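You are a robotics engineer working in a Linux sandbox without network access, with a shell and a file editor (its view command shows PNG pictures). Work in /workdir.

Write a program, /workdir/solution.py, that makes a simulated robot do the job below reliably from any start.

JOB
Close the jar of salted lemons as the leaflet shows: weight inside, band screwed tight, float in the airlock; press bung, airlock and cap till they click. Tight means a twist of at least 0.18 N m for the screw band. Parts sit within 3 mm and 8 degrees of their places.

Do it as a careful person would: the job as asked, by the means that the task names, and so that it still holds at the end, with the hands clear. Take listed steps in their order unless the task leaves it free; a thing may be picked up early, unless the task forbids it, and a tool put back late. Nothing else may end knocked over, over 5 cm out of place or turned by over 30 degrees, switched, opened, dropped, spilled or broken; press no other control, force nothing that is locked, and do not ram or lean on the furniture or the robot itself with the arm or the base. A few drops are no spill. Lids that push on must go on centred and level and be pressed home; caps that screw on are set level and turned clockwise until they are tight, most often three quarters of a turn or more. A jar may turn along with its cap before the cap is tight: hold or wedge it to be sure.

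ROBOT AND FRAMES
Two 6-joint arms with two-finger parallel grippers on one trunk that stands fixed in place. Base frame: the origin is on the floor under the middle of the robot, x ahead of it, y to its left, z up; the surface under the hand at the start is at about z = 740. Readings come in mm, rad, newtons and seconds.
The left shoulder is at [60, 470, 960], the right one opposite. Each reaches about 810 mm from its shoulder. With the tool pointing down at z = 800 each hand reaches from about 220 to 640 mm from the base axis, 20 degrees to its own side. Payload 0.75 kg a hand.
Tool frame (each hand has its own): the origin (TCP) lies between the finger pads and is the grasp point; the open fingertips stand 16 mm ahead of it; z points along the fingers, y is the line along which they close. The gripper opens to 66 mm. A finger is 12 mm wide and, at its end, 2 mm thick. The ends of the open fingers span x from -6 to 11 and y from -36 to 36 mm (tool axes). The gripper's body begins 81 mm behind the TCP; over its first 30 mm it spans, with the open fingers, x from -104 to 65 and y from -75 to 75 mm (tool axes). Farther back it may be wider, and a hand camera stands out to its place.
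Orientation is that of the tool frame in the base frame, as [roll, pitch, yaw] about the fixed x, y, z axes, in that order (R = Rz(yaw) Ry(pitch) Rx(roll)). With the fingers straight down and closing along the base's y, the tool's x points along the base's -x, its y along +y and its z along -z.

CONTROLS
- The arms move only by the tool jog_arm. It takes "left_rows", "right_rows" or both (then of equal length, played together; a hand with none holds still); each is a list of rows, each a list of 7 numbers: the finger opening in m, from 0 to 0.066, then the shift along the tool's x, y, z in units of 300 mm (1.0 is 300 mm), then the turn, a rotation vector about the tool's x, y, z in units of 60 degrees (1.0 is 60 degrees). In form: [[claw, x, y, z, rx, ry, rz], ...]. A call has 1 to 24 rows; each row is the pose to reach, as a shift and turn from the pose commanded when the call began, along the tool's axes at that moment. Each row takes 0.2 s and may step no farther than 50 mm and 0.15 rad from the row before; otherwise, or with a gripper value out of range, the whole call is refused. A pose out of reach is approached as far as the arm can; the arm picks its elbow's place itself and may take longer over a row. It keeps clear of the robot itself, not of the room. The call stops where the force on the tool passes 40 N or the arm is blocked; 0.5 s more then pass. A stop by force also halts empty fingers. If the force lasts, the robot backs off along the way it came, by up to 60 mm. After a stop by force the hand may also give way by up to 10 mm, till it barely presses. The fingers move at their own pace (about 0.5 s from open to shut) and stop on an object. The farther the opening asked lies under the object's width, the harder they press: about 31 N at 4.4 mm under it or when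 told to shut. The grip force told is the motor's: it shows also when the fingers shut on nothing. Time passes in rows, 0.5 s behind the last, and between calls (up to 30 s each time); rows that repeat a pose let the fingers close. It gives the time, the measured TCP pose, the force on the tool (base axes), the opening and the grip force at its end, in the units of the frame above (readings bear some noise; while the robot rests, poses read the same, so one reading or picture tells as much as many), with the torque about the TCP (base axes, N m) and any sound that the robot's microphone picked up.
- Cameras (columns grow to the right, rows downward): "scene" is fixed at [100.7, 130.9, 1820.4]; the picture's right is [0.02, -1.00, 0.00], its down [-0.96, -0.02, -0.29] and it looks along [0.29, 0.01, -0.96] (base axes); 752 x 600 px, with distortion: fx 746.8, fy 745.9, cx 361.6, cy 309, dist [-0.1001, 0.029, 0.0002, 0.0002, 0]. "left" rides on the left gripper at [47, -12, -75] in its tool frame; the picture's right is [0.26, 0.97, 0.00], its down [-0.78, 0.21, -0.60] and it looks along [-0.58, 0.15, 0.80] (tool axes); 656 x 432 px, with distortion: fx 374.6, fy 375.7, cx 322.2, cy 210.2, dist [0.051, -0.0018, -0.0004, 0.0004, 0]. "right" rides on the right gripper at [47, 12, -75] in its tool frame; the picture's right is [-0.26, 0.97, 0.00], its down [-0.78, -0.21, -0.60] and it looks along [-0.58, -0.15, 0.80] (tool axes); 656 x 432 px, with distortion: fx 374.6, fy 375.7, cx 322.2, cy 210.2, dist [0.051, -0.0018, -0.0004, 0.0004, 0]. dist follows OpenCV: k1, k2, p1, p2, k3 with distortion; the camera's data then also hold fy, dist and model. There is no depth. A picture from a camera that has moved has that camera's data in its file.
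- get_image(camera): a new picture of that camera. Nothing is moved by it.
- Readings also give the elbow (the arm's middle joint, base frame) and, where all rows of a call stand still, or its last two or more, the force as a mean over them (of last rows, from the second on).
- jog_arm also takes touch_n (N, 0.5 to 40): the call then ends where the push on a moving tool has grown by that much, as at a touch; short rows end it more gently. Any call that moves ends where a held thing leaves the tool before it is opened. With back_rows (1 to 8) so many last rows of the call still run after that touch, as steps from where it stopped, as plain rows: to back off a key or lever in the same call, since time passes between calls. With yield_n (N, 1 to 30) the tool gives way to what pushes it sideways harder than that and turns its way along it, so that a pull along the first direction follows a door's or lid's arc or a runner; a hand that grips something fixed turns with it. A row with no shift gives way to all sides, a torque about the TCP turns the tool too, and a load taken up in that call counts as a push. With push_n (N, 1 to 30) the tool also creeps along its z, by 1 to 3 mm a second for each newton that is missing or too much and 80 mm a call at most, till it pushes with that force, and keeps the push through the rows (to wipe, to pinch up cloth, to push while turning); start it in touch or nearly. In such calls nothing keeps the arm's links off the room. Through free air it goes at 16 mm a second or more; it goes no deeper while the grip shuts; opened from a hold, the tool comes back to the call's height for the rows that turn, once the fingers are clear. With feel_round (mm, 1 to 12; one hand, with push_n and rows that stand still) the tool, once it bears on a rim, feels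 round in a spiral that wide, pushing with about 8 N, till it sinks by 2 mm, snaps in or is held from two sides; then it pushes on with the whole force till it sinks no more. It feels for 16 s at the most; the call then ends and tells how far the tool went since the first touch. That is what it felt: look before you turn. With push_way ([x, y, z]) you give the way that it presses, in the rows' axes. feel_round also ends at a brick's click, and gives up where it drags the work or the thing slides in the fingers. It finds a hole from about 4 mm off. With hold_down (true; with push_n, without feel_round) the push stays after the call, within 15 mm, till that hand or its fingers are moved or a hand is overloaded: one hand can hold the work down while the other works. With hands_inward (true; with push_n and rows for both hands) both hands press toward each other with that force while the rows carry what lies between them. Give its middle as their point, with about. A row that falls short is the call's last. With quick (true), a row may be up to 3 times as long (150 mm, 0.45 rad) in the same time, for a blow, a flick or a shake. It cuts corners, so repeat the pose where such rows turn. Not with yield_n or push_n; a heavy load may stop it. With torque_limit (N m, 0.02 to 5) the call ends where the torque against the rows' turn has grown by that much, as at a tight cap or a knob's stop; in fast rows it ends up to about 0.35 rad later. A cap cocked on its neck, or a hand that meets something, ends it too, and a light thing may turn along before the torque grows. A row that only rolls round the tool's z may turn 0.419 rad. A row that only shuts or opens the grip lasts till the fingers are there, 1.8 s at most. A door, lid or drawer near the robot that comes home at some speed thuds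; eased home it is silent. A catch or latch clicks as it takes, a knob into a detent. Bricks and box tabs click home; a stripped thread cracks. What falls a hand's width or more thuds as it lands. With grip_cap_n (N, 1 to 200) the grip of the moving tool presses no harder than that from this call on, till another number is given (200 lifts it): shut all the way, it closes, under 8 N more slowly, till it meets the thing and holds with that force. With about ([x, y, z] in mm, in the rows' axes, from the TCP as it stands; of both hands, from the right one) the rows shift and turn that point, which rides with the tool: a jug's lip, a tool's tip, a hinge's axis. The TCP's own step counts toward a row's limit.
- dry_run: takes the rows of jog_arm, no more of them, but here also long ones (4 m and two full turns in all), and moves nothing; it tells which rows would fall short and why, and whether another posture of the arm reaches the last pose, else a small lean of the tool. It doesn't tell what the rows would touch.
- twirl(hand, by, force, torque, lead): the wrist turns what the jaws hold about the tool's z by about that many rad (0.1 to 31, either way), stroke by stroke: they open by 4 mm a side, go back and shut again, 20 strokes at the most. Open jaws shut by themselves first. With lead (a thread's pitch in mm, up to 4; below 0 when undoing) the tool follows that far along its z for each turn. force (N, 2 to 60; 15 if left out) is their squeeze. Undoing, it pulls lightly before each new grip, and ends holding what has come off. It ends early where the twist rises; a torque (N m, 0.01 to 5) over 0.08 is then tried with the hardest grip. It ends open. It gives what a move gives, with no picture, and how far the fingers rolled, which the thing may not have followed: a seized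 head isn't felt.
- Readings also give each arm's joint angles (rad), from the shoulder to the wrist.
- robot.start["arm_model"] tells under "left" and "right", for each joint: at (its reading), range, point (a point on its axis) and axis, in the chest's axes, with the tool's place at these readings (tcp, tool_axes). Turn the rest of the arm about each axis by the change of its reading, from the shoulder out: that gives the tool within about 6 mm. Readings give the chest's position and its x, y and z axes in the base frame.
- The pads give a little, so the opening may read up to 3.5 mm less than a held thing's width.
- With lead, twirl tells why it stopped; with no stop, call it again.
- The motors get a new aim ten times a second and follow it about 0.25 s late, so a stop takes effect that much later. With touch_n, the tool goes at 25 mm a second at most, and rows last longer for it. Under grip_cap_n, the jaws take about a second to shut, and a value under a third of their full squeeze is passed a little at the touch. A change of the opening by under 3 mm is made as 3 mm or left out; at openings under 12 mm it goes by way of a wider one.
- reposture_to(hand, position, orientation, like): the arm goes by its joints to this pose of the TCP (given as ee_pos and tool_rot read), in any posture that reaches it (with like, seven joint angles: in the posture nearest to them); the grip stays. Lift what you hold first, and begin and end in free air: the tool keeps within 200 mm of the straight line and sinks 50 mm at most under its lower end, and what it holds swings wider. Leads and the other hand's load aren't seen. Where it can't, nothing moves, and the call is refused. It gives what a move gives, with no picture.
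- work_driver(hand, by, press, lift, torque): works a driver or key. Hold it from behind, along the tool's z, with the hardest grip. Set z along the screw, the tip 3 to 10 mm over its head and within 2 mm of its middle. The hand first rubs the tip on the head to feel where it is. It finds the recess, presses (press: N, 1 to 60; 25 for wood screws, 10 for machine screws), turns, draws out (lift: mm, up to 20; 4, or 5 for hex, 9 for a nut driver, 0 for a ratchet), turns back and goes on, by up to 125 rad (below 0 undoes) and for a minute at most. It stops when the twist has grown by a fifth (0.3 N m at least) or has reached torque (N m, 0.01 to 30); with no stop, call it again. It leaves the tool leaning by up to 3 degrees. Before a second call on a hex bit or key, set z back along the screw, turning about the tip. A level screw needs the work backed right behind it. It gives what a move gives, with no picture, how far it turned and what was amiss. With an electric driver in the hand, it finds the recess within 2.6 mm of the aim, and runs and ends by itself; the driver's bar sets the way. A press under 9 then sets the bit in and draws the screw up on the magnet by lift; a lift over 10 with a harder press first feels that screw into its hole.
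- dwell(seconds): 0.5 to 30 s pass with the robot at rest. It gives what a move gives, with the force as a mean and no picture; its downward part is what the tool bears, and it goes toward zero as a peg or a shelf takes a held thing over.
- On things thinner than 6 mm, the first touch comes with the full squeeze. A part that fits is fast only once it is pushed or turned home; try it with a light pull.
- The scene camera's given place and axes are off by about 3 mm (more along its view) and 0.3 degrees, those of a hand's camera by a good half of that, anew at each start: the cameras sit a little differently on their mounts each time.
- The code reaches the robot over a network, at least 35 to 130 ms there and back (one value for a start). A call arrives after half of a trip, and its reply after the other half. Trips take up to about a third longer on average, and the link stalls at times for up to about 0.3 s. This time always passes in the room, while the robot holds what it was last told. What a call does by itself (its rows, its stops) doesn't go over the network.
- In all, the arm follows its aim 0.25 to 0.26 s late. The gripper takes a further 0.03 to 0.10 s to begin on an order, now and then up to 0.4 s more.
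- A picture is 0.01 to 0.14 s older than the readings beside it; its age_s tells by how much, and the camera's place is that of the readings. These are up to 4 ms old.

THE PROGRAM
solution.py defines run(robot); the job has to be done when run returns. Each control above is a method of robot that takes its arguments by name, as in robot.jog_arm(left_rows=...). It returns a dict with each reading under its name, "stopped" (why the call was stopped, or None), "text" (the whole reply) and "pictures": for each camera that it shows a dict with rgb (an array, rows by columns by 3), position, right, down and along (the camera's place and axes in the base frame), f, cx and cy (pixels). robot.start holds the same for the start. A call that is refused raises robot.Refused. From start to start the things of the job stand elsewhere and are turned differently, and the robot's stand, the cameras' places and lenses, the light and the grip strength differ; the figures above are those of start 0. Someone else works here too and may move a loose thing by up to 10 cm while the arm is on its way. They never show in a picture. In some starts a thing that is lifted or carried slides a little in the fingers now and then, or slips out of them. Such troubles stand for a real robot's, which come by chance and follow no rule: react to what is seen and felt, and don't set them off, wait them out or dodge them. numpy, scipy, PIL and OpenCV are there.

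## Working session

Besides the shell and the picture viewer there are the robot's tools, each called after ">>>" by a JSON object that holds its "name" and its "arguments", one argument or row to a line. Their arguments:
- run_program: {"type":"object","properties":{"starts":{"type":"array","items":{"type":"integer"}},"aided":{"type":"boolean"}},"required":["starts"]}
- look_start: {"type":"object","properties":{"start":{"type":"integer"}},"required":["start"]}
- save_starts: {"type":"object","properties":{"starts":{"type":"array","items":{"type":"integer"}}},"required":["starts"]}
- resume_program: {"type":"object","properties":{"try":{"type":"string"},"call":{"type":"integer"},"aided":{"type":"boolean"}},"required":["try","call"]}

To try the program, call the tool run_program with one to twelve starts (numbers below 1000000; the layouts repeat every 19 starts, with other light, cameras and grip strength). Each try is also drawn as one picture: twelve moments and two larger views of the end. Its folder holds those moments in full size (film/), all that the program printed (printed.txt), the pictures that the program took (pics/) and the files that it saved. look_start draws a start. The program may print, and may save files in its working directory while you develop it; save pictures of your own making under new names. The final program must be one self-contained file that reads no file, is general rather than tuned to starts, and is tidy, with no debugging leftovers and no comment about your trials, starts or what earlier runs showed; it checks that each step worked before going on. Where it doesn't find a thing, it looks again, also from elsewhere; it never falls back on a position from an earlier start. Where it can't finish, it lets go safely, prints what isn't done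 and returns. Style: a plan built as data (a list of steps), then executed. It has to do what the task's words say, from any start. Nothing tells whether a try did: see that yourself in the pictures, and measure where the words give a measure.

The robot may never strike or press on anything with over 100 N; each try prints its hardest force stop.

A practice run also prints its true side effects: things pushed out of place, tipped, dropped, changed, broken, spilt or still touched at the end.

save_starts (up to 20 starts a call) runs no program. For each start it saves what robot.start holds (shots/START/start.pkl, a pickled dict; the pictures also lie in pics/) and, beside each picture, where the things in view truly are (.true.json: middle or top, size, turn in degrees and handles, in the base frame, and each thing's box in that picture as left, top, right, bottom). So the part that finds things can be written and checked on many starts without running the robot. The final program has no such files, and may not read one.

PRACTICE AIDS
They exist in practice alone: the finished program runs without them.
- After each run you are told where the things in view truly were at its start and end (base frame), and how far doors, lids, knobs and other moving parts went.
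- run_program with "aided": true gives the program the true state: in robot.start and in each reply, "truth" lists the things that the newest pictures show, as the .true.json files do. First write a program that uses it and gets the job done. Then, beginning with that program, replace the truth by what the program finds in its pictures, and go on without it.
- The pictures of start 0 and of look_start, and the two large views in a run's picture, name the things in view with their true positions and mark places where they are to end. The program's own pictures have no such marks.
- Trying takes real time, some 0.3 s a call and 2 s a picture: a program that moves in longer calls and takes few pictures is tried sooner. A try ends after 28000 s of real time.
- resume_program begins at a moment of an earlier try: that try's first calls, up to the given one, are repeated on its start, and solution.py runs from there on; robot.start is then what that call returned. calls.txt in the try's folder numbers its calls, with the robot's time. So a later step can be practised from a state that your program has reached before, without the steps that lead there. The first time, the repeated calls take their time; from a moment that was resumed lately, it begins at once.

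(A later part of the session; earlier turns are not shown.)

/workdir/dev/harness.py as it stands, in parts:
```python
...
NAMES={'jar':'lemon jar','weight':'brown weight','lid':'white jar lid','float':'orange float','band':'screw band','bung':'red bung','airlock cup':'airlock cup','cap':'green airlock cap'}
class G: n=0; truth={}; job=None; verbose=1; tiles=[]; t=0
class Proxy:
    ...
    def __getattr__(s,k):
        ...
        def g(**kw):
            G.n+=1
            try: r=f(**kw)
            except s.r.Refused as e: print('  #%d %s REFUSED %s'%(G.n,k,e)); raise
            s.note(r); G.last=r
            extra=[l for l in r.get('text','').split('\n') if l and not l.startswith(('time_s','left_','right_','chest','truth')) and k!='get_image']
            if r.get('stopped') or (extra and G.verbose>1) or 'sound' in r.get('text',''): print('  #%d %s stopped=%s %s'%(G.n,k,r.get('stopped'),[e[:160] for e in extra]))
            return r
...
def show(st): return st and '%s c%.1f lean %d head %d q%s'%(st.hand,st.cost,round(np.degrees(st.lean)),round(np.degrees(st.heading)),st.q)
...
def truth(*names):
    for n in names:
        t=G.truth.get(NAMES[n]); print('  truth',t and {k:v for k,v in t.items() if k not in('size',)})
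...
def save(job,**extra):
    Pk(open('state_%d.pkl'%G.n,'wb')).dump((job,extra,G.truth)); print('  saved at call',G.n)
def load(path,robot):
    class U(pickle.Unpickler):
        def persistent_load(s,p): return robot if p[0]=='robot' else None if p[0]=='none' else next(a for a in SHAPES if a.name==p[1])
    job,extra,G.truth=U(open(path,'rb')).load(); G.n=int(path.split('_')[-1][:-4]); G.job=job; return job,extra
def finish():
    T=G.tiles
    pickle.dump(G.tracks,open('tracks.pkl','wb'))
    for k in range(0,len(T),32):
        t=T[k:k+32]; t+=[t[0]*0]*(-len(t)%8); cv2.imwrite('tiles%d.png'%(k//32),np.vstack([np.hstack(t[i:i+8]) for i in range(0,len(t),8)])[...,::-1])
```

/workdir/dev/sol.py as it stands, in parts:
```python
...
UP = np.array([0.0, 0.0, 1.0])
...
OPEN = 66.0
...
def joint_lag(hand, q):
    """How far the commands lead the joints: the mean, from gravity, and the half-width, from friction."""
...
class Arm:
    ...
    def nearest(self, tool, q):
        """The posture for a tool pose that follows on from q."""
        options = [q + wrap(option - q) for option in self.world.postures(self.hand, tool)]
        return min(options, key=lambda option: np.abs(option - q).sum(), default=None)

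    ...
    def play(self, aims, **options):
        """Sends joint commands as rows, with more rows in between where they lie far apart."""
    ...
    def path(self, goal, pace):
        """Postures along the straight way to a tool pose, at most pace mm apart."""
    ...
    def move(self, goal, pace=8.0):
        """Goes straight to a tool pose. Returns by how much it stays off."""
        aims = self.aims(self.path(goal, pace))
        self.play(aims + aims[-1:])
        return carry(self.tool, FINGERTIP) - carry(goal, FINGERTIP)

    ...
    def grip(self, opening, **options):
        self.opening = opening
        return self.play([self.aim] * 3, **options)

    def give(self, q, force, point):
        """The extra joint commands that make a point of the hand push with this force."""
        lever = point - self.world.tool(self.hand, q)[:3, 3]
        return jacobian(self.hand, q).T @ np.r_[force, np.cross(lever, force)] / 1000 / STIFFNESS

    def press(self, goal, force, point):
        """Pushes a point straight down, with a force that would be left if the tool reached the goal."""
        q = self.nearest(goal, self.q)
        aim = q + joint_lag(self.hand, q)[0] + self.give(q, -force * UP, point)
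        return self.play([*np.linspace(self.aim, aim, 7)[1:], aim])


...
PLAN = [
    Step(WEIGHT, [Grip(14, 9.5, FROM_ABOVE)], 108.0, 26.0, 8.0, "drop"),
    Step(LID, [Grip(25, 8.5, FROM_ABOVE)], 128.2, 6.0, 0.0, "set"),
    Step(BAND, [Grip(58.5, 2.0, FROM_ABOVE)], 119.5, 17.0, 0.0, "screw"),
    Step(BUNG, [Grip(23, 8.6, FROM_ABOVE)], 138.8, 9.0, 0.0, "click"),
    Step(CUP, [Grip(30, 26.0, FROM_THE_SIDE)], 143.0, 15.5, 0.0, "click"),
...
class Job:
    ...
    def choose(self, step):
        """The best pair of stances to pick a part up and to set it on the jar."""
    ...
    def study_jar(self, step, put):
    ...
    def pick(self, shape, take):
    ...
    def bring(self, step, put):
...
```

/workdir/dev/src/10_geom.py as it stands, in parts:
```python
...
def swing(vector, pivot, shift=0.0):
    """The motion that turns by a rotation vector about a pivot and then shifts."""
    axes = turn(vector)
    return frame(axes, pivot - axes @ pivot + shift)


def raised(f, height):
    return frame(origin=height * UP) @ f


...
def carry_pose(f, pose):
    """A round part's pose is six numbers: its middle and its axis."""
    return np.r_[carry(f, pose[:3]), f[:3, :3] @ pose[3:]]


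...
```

>>> {"name": "run_program", "arguments": {
  "starts": [34],
  "aided": true
}}

```text
start 34: the program ran to its end; ended at 90 s after 73 calls; force stops 0; side effects: none; picture: runs/011_start34/film.png
truly, at the start (base frame, mm): lemon jar middle [299.0, -50.0, 807.0], turned -23.0 degrees; brown weight middle [259.0, 83.0, 751.0], turned 142.0 degrees; white jar lid middle [267.0, -190.0, 750.0], turned 10.0 degrees; orange float middle [418.0, 10.0, 756.0], turned 153.0 degrees; screw band middle [302.0, -353.0, 749.0], turned -161.0 degrees; red bung middle [344.0, 234.0, 750.0], turned 7.0 degrees; airlock cup middle [371.0, 159.0, 756.0], turned 151.0 degrees; green airlock cap middle [257.0, -275.0, 746.0], turned -1.0 degrees; airlock drainer middle [430.0, 187.0, 754.0], turned -91.0 degrees; leaflet middle [599.0, -54.0, 873.0], turned -85.0 degrees
truly, at the end (base frame, mm): lemon jar middle [299.0, -50.0, 807.0], turned -23.0 degrees; brown weight middle [298.0, -51.0, 855.0], turned 133.0 degrees; white jar lid middle [299.0, -51.0, 879.0], turned 20.0 degrees; orange float middle [418.0, 10.0, 756.0], turned 153.0 degrees; screw band middle [302.0, -353.0, 749.0], turned -161.0 degrees; red bung middle [344.0, 234.0, 750.0], turned 7.0 degrees; airlock cup middle [371.0, 159.0, 756.0], turned 151.0 degrees; green airlock cap middle [257.0, -275.0, 746.0], turned -1.0 degrees; leaflet middle [599.0, -54.0, 873.0], turned -85.0 degrees; airlock drainer middle [430.0, 187.0, 754.0], turned -91.0 degrees
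"right joints allow a turn about the tool's z of: [2.967, -3.142]"]
  #55 move z25.3 off [-0.9 -0.2 -1.3] F [2.1 1.7 5.8]
  #56 jog_arm stopped=None ["right joints allow a turn about the tool's z of: [2.793, -3.142]"]
  #56 move z15.6 off [-1.5 -0.9 -0.9] F [0.5 1.9 4. ]
  #57 jog_arm stopped=None ["right joints allow a turn about the tool's z of: [2.793, -3.142]"]
  #57 move z10.6 off [0.5 0.9 0.1] F [-5.2 -6.3  3.8]
  #58 jog_arm stopped=None ["right joints allow a turn about the tool's z of: [2.793, -3.142]"]
  #58 grip width 23.6 force 33.3
  #59 jog_arm stopped=None ["right joints allow a turn about the tool's z of: [2.793, -3.142]"]
  #59 move z46.2 off [2.4 0.2 1.1] F [ 2.4  2.2 -7.5]
  #62 travel right gap 25.0
  #63 jog_arm stopped=None ["right joints allow a turn about the tool's z of: [2.967, -2.967]"]
  #63 move z156.7 off [ 0.8 -0.   0.3] F [0.5 2.1 4.3]
  #64 see lid q0.67 sh0.82 d(tool) [ 1.  -0.3 -0.4] tilt [0.  0.1 0. ] rng 103
  #65 jog_arm stopped=None ["right joints allow a turn about the tool's z of: [2.967, -2.967]"]
  #65 move z151.3 off [-0.4 -1.5 -0.9] F [-3.1 -5.9  1.8]
  #66 jog_arm stopped=None ["right joints allow a turn about the tool's z of: [2.967, -2.967]"]
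  #66 move z148.3 off [ 0.  -0.7  0.8] F [0.8 2.2 5.2]
  #67 jog_arm stopped=None ["right joints allow a turn about the tool's z of: [2.967, -2.967]"]
  #67 move z145.8 off [ 0.1 -0.8  0.1] F [1.1 2.2 4.8]
  held [ 5.  -0.3 16.7] [  0.3   0.1 -57.3]
  #68 jog_arm stopped=None ["right joints allow a turn about the tool's z of: [2.967, -2.967]"]
  #68 move z138.3 off [ 0.1 -0.7  1.1] F [1.7 2.7 7.2]
  #69 jog_arm stopped=None ["right joints allow a turn about the tool's z of: [2.967, -2.967]"]
  #69 move z138.3 off [ 0.1 -0.7  1. ] F [0.7 2.4 7.5]
  #70 jog_arm stopped=None ["right joints allow a turn about the tool's z of: [2.967, -2.967]"]
  #71 jog_arm stopped=None ["right joints allow a turn about the tool's z of: [2.967, -2.967]"]
  #71 move z167.3 off [-0.4 -0.3 -0.9] F [ 0.9  1.9 -6.5]
  #72 jog_arm stopped=None ["right joints allow a turn about the tool's z of: [2.967, -2.967]"]
  #73 see lid q0.72 sh1.00 d(tool) [0.1 0.  0.3] tilt [0.4 0.2 0. ] rng 130
  est-truth jar[ 1.7 -2.4 -0.2] bung[ 1.9 -1.9 -0.3] cap[ 0.8 -1.9  0.5] band[ 1.1 -2.3 -0.3] loat[ 1.4 -2.  -0. ]  cup[ 2.6 -2.8 -0.7] ight[ 1.5 -2.7  0.9] lid[ 1.6 -2.  -0.6]
  truth {'name': 'white jar lid', 'centre': [299.0, -51.0, 879.0], 'yaw': 20.0, 'tilt': 0, 'foot_top_z': [869.0, 889.0]}
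  saved at call 73
```

```bash
cd /workdir; sed -i "s/'chest','truth'/'chest','truth','left joints','right joints'/" dev/harness.py; grep -v "joints allow" runs/011_start34/printed.txt | head -42 | cut -c1-220
```

```text
  est-truth jar[ 1.5 -2.4 -0.1] bung[ 1.7 -2.  -0.3] cap[ 1.3 -2.   0.5] band[ 1.6 -2.1 -0.3] loat[ 1.6 -1.7  0. ] ight[ 1.6 -2.6 -0.7] lid[ 1.5 -2.7 -0.4]  cup[ 2.6 -2.9 -0.7]
  saved at call 21
weight cost 0.3 right c0.2 lean 8 head 70 q[ 1.2  1.   1.  -0.   1.   0.1] | right c0.0 lean 8 head 60 q[ 1.1  0.4  1.6 -0.   1.   0.1] 0.1s
  #22 travel right gap 26.466438741251032
  #23 see jar q0.56 sh0.68 d(tool) [-2.  -1.5  0.5] tilt [-0.3  0.1  0. ] rng 189
  #26 travel right gap 25.0
  #27 move z32.6 off [-0.1  0.5  1.1] F [0.5 2.9 4.1]
  #28 see weight q0.52 sh1.00 d(tool) [-1.1  0.1 -0.9] tilt [-0.3  0.2  0. ] rng 122
  #29 move z26.7 off [ 1.   0.2 -0.6] F [ -7.  -19.6   2.3]
  #30 move z17.0 off [1.1 1.3 2.4] F [0.8 3.5 4.8]
  #31 move z12.0 off [-1.3  0.6 -0.9] F [0.1 2.  4.8]
  #32 grip width 12.4 force 33.2
  #33 move z45.9 off [-0.9 -1.7 -2.1] F [ 0.5  1.7 -7.5]
  #35 travel right gap 21.552809709487196
  #36 move z157.0 off [-0.2  0.1 -0.5] F [1.5 1.8 4.4]
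  #37 see weight q0.54 sh0.69 d(tool) [-0.  -0.4 -1.1] tilt [-0.3 -0.4  0. ] rng 103
  #38 move z150.9 off [-1.2 -0.4 -0.1] F [1.4 3.2 4. ]
  #39 move z147.9 off [-0.3  0.5  0. ] F [-0.4  1.   5.2]
  #40 move z145.4 off [ 0.8 -0.6 -0.9] F [ 0.3 -0.1  3.6]
  held [ 3.7 -0.4 15.6] [ -8.3  -0.4 -56.7]
  #41 move z125.9 off [ 1.1 -1.6 -0.5] F [1.  1.5 3.9]
  #42 move z125.9 off [-0.4 -2.6 -1.8] F [ 3.   3.7 -5.7]
  #44 move z154.3 off [ 0.3  0.6 -0.4] F [ 1.2  0.6 -8. ]
  #46 see jar q0.33 sh0.64 d(tool) [-0.2  0.1  0.3] tilt [-0.1  0.   0. ] rng 184
  #46 see weight q0.52 sh1.00 d(tool) [-0.8  1.2  0.7] tilt [ 0.2  0.2 -0. ] rng 138
  est-truth jar[ 1.8 -2.4 -0.1] bung[ 2.  -1.9 -0.3] cap[ 0.9 -1.9  0.5] band[ 1.3 -2.4 -0.3] loat[ 1.5 -1.9 -0. ] lid[ 1.3 -2.7 -0.4]  cup[ 2.7 -2.8 -0.7] ight[ 1.6 -2.7  1. ]
  truth {'name': 'brown weight', 'centre': [298.0, -51.0, 855.0], 'yaw': 133.0, 'tilt': 0, 'foot_top_z': [844.0, 867.0]}
  saved at call 46
lid cost 0.0 right c0.0 lean 0 head 50 q[ 0.9  0.4  2.1 -0.   0.6  0.1] | right c0.0 lean 0 head 60 q[ 1.1  0.5  1.4 -0.   1.3  0.1] 0.2s
  #47 travel right gap 24.98267129076166
  #48 see jar q0.61 sh0.77 d(tool) [-0.1  0.   0.4] tilt [ 0.  0. -0.] rng 192
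  #52 travel right gap 25.0
  #53 move z31.2 off [-0.5 -1.2 -0.5] F [1.7 1.6 5. ]
  #54 see lid q0.65 sh0.97 d(tool) [ 0.7 -0.4 -1.2] tilt [0.1 0.3 0. ] rng 122
  #55 move z25.3 off [-0.9 -0.2 -1.3] F [2.1 1.7 5.8]
  #56 move z15.6 off [-1.5 -0.9 -0.9] F [0.5 1.9 4. ]
  #57 move z10.6 off [0.5 0.9 0.1] F [-5.2 -6.3  3.8]
  #58 grip width 23.6 force 33.3
  #59 move z46.2 off [2.4 0.2 1.1] F [ 2.4  2.2 -7.5]
  #62 travel right gap 25.0
  #63 move z156.7 off [ 0.8 -0.   0.3] F [0.5 2.1 4.3]
  #64 see lid q0.67 sh0.82 d(tool) [ 1.  -0.3 -0.4] tilt [0.  0.1 0. ] rng 103
```

View /workdir/runs/011_start34/tiles0.png

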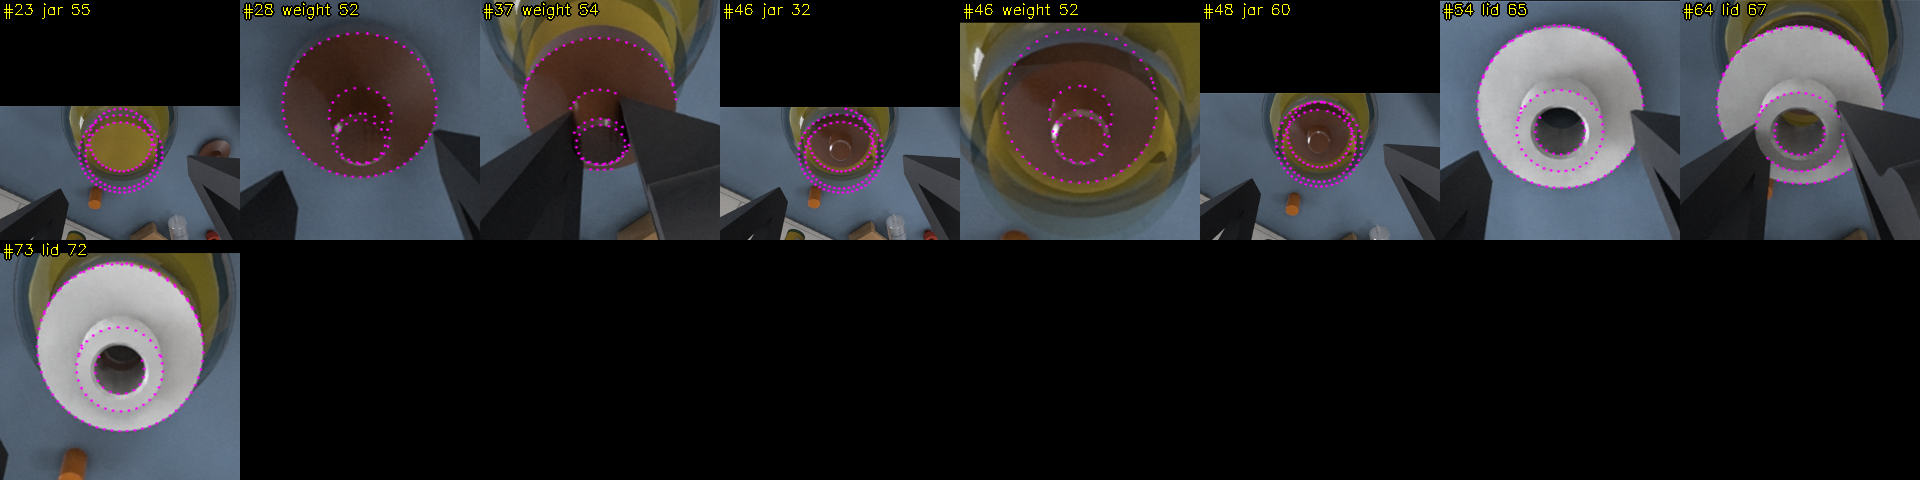

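```bash
cd /workdir; cat > solution.py <<'E'
import sys; sys.path.insert(0,'/workdir/dev')
from harness import *
def run(robot):
    robot=Proxy(robot); G.verbose=1
    try:
        job,_=load('/workdir/runs/011_start34/state_73.pkl',robot); step=PLAN[2]
        cost,take,put=job.choose(step); print(step.shape.name,'cost %.1f'%cost,show(take),'|',show(put))
        job.study_jar(step,put); job.pick(step.shape,take); goal=job.bring(step,put); arm=job.arms[put.hand]; h=arm.hand
        print('  held',job.held[1][:3],np.degrees(job.held[1][3:])); save(job,goal=goal,put=put)
        seat=job.seat(step)
        def st(lab):
            p=carry_pose(arm.tool,job.held[1]); r=arm.reply
            print(lab,'#%d'%G.n,'pos',p[:3]-seat[:3],'tilt',np.degrees(p[3:5]),'q5 %.2f lag5 %.1f'%(arm.q[5],1000*(arm.aim-arm.q)[5]),'F',np.array(r[h+'_ft_force']),'Tz %.2f'%r[h+'_torque'][2])
        def tr():
            robot.get_image(camera=h); print('   ',[(n,G.truth[NAMES[n]]['centre'],G.truth[NAMES[n]]['yaw'],G.truth[NAMES[n]]['tilt']) for n in('band','jar','lid')])
        for z in (12,8,4,0): arm.move(raised(goal,z),3); st('z%d'%z)
        arm.press(goal,8,seat[:3]); st('press'); tr()
        a=0
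        for k in range(9):
            qs=[]; q=arm.q
            for i in range(3):
                a+=.1; q=arm.nearest(swing(-a*UP,seat[:3])@goal,q); qs.append(q)
            aims=[q+joint_lag(h,q)[0]+arm.give(q,-8*UP,seat[:3]) for q in qs]
            arm.play(aims+aims[-1:]); st('a%.1f'%a)
            if k%3==2: tr()
        save(job,goal=goal,put=put)
    finally: finish()
E
```

```text
(no output)
```

>>> {"name": "resume_program", "arguments": {
  "try": "011_start34",
  "call": 73,
  "aided": true
}}

```text
start 34: the program ran to its end; ended at 132 s after 37 calls; force stops 0; side effects: fj band is still touched; picture: runs/012_start34/film.png
truly, at the start (base frame, mm): lemon jar middle [299.0, -50.0, 807.0], turned -23.0 degrees; brown weight middle [259.0, 83.0, 751.0], turned 142.0 degrees; white jar lid middle [267.0, -190.0, 750.0], turned 10.0 degrees; orange float middle [418.0, 10.0, 756.0], turned 153.0 degrees; screw band middle [302.0, -353.0, 749.0], turned -161.0 degrees; red bung middle [344.0, 234.0, 750.0], turned 7.0 degrees; airlock cup middle [371.0, 159.0, 756.0], turned 151.0 degrees; green airlock cap middle [257.0, -275.0, 746.0], turned -1.0 degrees; airlock drainer middle [430.0, 187.0, 754.0], turned -91.0 degrees; leaflet middle [599.0, -54.0, 873.0], turned -85.0 degrees
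truly, at the end (base frame, mm): lemon jar middle [299.0, -50.0, 807.0], turned -23.0 degrees; brown weight middle [299.0, -51.0, 855.0], turned 133.0 degrees; white jar lid middle [300.0, -51.0, 879.0], turned 20.0 degrees; orange float middle [418.0, 10.0, 756.0], turned 153.0 degrees; screw band middle [300.0, -50.0, 876.0], turned 74.0 degrees; red bung middle [344.0, 234.0, 750.0], turned 7.0 degrees; airlock cup middle [371.0, 159.0, 756.0], turned 151.0 degrees; green airlock cap middle [257.0, -275.0, 746.0], turned -1.0 degrees; leaflet middle [599.0, -54.0, 873.0], turned -85.0 degrees; airlock drainer middle [430.0, 187.0, 754.0], turned -91.0 degrees
truly, parts that move: green pizza box lid flap turns from 90 (shut) to 0 (open) degrees: 0 at the start, 0 to 0 on the way, 0 at the end
band cost 0.0 right c0.0 lean 0 head 30 q[ 0.5  0.3  2.4 -0.   0.4 -0. ] | right c0.0 lean 0 head 60 q[ 1.1  0.5  1.4 -0.   1.2  0.1]
  #75 see lid q0.67 sh1.00 d(tool) [-0.3  0.1 -0.2] tilt [0.1 0.  0. ] rng 120
  #80 see band q0.61 sh1.00 d(tool) [ 0.7  0.1 -1.4] tilt [-0.  -0.2  0. ] rng 121
  #84 grip width 56.9 force 33.2
  #89 see band q0.59 sh0.99 d(tool) [ 1.  -0.1 -0.7] tilt [-0.7 -0.7  0. ] rng 98
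  held [ 3.2 -0.1 10.3] [ -0.7  -0.7 -57.3]
  saved at call 92
z12 #93 pos [-0.2 -0.5 12.7] tilt [-0.2 -0. ] q5 0.07 lag5 2.8 F [2.  1.6 5.2] Tz 0.05
z8 #94 pos [-0.4 -0.5 10.1] tilt [ 0.  -0.2] q5 0.07 lag5 3.6 F [ 1.9  3.3 11.2] Tz 0.02
z4 #95 pos [-0.2 -0.3 10.1] tilt [-0.  -0.3] q5 0.07 lag5 4.6 F [-1.6 -3.9 17. ] Tz 0.01
z0 #96 pos [ 0.1 -0.3 10. ] tilt [-0.3 -0.4] q5 0.07 lag5 1.2 F [ -3.8 -10.8  20.5] Tz -0.03
press #97 pos [ 0.1 -0.3 10. ] tilt [-0.3 -0.4] q5 0.07 lag5 -1.2 F [-4.4 -5.  17.3] Tz 0.05
    [('band', [299.0, -50.0, 878.0], -131.0, 0), ('jar', [299.0, -50.0, 807.0], -23.0, 0), ('lid', [300.0, -51.0, 879.0], 20.0, 0)]
a0.3 #99 pos [ 0.1 -0.1  9.5] tilt [-0.3 -0.5] q5 0.35 lag5 15.0 F [ -6.  -10.1  15.7] Tz 0.04
a0.6 #100 pos [ 0.1 -0.2  9.1] tilt [-0.3 -0.7] q5 0.66 lag5 12.8 F [ -5.6 -10.8  15.7] Tz 0.09
a0.9 #101 pos [-0.3  0.   9. ] tilt [-0.3 -0.5] q5 0.95 lag5 16.0 F [ -6.9 -10.5  15.1] Tz 0.12
    [('band', [299.0, -50.0, 877.0], 178.0, 0), ('jar', [299.0, -50.0, 807.0], -23.0, 0), ('lid', [300.0, -51.0, 879.0], 20.0, 0)]
a1.2 #103 pos [-0.  -0.   8.8] tilt [-0.4 -0.6] q5 1.25 lag5 13.8 F [-2.8 -4.4 15.5] Tz 0.10
a1.5 #104 pos [-0.1  0.1  8.7] tilt [-0.5 -0.5] q5 1.55 lag5 9.3 F [-0.1 -1.1 15.9] Tz 0.14
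a1.8 #105 pos [-0.2  0.5  8.4] tilt [-0.4 -0.5] q5 1.85 lag5 11.4 F [-2.7 -5.  16.3] Tz 0.10
    [('band', [300.0, -50.0, 877.0], 127.0, 0), ('jar', [299.0, -50.0, 807.0], -23.0, 0), ('lid', [300.0, -51.0, 879.0], 20.0, 0)]
a2.1 #107 pos [0.2 0.7 8.2] tilt [-0.5 -0.4] q5 2.15 lag5 11.6 F [-2.4 -3.5 15.7] Tz 0.15
a2.4 #108 pos [0.1 0.7 7.8] tilt [-0.5 -0.2] q5 2.44 lag5 12.2 F [ -6.8 -10.8  14.7] Tz 0.14
a2.7 #109 pos [0.5 0.7 7.5] tilt [-0.4 -0.3] q5 2.75 lag5 2.8 F [ 2.7  3.8 17.7] Tz 0.05
    [('band', [300.0, -50.0, 876.0], 74.0, 0), ('jar', [299.0, -50.0, 807.0], -23.0, 0), ('lid', [300.0, -51.0, 879.0], 20.0, 0)]
  saved at call 110
```

```bash
cd /workdir; cat > solution.py <<'E'
import sys; sys.path.insert(0,'/workdir/dev')
from harness import *
def run(robot):
    robot=Proxy(robot); G.verbose=1
    try:
        job,ex=load('/workdir/runs/012_start34/state_110.pkl',robot); step=PLAN[2]; goal,put=ex['goal'],ex['put']
        arm=job.arms[put.hand]; h=arm.hand; seat=job.seat(step)
        def st(lab):
            p=carry_pose(arm.tool,job.held[1]); r=arm.reply
            print(lab,'#%d'%G.n,'pos',p[:3]-seat[:3],'q5 %.3f lag5 %.1f'%(arm.q[5],1000*(arm.aim-arm.q)[5]),'F',np.array(r[h+'_ft_force']),'Tz %.2f'%r[h+'_torque'][2],end=' ')
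        def tr():
            robot.get_image(camera=h); print([(n,G.truth[NAMES[n]]['centre'][2],G.truth[NAMES[n]]['yaw']) for n in('band','jar','lid')])
        goal=raised(goal,7.5)
        arm.move(arm.tool); arm.grip(OPEN); arm.move(swing(2.5*UP,seat[:3])@goal); arm.move(swing(2.5*UP,seat[:3])@goal); arm.grip(0); st('grip'); tr(); save(job,goal=goal,put=put)
        a=-2.5
        for k in range(20):
            qs=[]; q=arm.q
            for i in range(2):
                a+=.125; q=arm.nearest(raised(swing(-a*UP,seat[:3])@goal,-min(3,(a+2.5))),q); qs.append(q)
            aims=[q+joint_lag(h,q)[0]+arm.give(q,-8*UP,seat[:3]) for q in qs]
            arm.play(aims+aims[-1:]); st('a%.2f'%(a+2.5)); tr()
            if abs(arm.reply[h+'_torque'][2])>2.5: break
    finally: finish()
E
```

```text
(no output)
```

>>> {"name": "resume_program", "arguments": {
  "try": "012_start34",
  "call": 110,
  "aided": true
}}

```text
start 34: the program ran to its end; ended at 158 s after 46 calls; force stops 0; side effects: fj band is still touched; picture: runs/013_start34/film.png
truly, at the start (base frame, mm): lemon jar middle [299.0, -50.0, 807.0], turned -23.0 degrees; brown weight middle [259.0, 83.0, 751.0], turned 142.0 degrees; white jar lid middle [267.0, -190.0, 750.0], turned 10.0 degrees; orange float middle [418.0, 10.0, 756.0], turned 153.0 degrees; screw band middle [302.0, -353.0, 749.0], turned -161.0 degrees; red bung middle [344.0, 234.0, 750.0], turned 7.0 degrees; airlock cup middle [371.0, 159.0, 756.0], turned 151.0 degrees; green airlock cap middle [257.0, -275.0, 746.0], turned -1.0 degrees; airlock drainer middle [430.0, 187.0, 754.0], turned -91.0 degrees; leaflet middle [599.0, -54.0, 873.0], turned -85.0 degrees
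truly, at the end (base frame, mm): lemon jar middle [307.0, -54.0, 812.0], turned -24.0 degrees; brown weight middle [311.0, -58.0, 860.0], turned 132.0 degrees; white jar lid middle [314.0, -59.0, 884.0], turned 19.0 degrees; orange float middle [418.0, 10.0, 756.0], turned 153.0 degrees; screw band middle [314.0, -59.0, 881.0], turned 67.0 degrees; red bung middle [344.0, 234.0, 750.0], turned 7.0 degrees; airlock cup middle [371.0, 159.0, 756.0], turned 151.0 degrees; green airlock cap middle [257.0, -275.0, 746.0], turned -1.0 degrees; leaflet middle [599.0, -54.0, 873.0], turned -85.0 degrees; airlock drainer middle [430.0, 187.0, 754.0], turned -91.0 degrees
truly, parts that move: green pizza box lid flap turns from 90 (shut) to 0 (open) degrees: 0 at the start, 0 to 0 on the way, 0 at the end
lag5 1787.5 F [2.4 7.2 0.5] Tz 0.07 [('band', 877.0, 74.0), ('jar', 808.0, -23.0), ('lid', 880.0, 19.0)]
a1.25 #125 pos [ 1.7 -2.6  7.9] q5 3.053 lag5 2039.9 F [ 7.6 15.   0.6] Tz 0.12 [('band', 877.0, 73.0), ('jar', 808.0, -23.0), ('lid', 880.0, 19.0)]
a1.50 #127 pos [ 1.9 -2.7  7.9] q5 3.058 lag5 2287.5 F [ 1.6  5.8 -0.1] Tz 0.09 [('band', 877.0, 73.0), ('jar', 809.0, -23.0), ('lid', 880.0, 19.0)]
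a1.75 #129 pos [ 3.2 -3.1  8.3] q5 3.058 lag5 2539.8 F [ 6.7 12.3  0. ] Tz 0.08 [('band', 878.0, 72.0), ('jar', 809.0, -23.0), ('lid', 880.0, 19.0)]
a2.00 #131 pos [ 4.  -3.5  8.7] q5 3.058 lag5 2791.5 F [ 6.  13.   0.5] Tz 0.03 [('band', 878.0, 72.0), ('jar', 809.0, -23.0), ('lid', 881.0, 19.0)]
a2.25 #133 pos [ 4.6 -4.2  8.8] q5 3.056 lag5 3045.0 F [ 5.3 12.  -0.2] Tz 0.01 [('band', 878.0, 72.0), ('jar', 809.0, -24.0), ('lid', 881.0, 19.0)]
a2.50 #135 pos [ 5.3 -4.5  9.2] q5 3.056 lag5 -2987.4 F [ 4.6 11.   3. ] Tz 0.12 [('band', 878.0, 71.0), ('jar', 810.0, -24.0), ('lid', 881.0, 19.0)]
a2.75 #137 pos [ 6.5 -5.1  9.4] q5 3.056 lag5 -2736.9 F [ 7.3 14.1  2.8] Tz 0.09 [('band', 879.0, 71.0), ('jar', 810.0, -24.0), ('lid', 881.0, 19.0)]
a3.00 #139 pos [ 7.4 -6.   9.6] q5 3.054 lag5 -2485.5 F [-0.5  2.9 -2. ] Tz 0.07 [('band', 879.0, 71.0), ('jar', 810.0, -24.0), ('lid', 882.0, 19.0)]
a3.25 #141 pos [ 7.9 -6.2  9.8] q5 3.054 lag5 -2236.5 F [ 5.5 14.1  2.6] Tz 0.15 [('band', 879.0, 70.0), ('jar', 811.0, -24.0), ('lid', 882.0, 19.0)]
a3.50 #143 pos [ 9.1 -7.1 10.2] q5 3.054 lag5 -1988.0 F [ 1.9  7.2 -0.2] Tz 0.03 [('band', 880.0, 70.0), ('jar', 811.0, -24.0), ('lid', 882.0, 19.0)]
a3.75 #145 pos [ 9.7 -7.3 10.1] q5 3.054 lag5 -1739.7 F [ 6.5 14.2  3.2] Tz 0.09 [('band', 880.0, 69.0), ('jar', 811.0, -24.0), ('lid', 882.0, 19.0)]
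a4.00 #147 pos [10.1 -7.9 10.4] q5 3.054 lag5 -1491.9 F [ 0.3  4.3 -0.5] Tz 0.08 [('band', 880.0, 69.0), ('jar', 811.0, -24.0), ('lid', 883.0, 19.0)]
a4.25 #149 pos [11.2 -8.7 10.8] q5 3.054 lag5 -1244.2 F [ 5.2 11.7  3. ] Tz 0.15 [('band', 880.0, 69.0), ('jar', 812.0, -24.0), ('lid', 883.0, 19.0)]
a4.50 #151 pos [12.6 -9.5 11.1] q5 3.051 lag5 -993.3 F [ 6.  13.3  5.1] Tz 0.14 [('band', 880.0, 68.0), ('jar', 812.0, -24.0), ('lid', 883.0, 19.0)]
a4.75 #153 pos [13.1 -9.7 11.4] q5 3.051 lag5 -745.9 F [ 3.6 10.3  2.6] Tz 0.05 [('band', 881.0, 68.0), ('jar', 812.0, -24.0), ('lid', 883.0, 19.0)]
a5.00 #155 pos [ 13.6 -10.   11.5] q5 3.056 lag5 -502.7 F [ 4.9 11.   3.9] Tz 0.15 [('band', 881.0, 67.0), ('jar', 812.0, -24.0), ('lid', 884.0, 19.0)]
```

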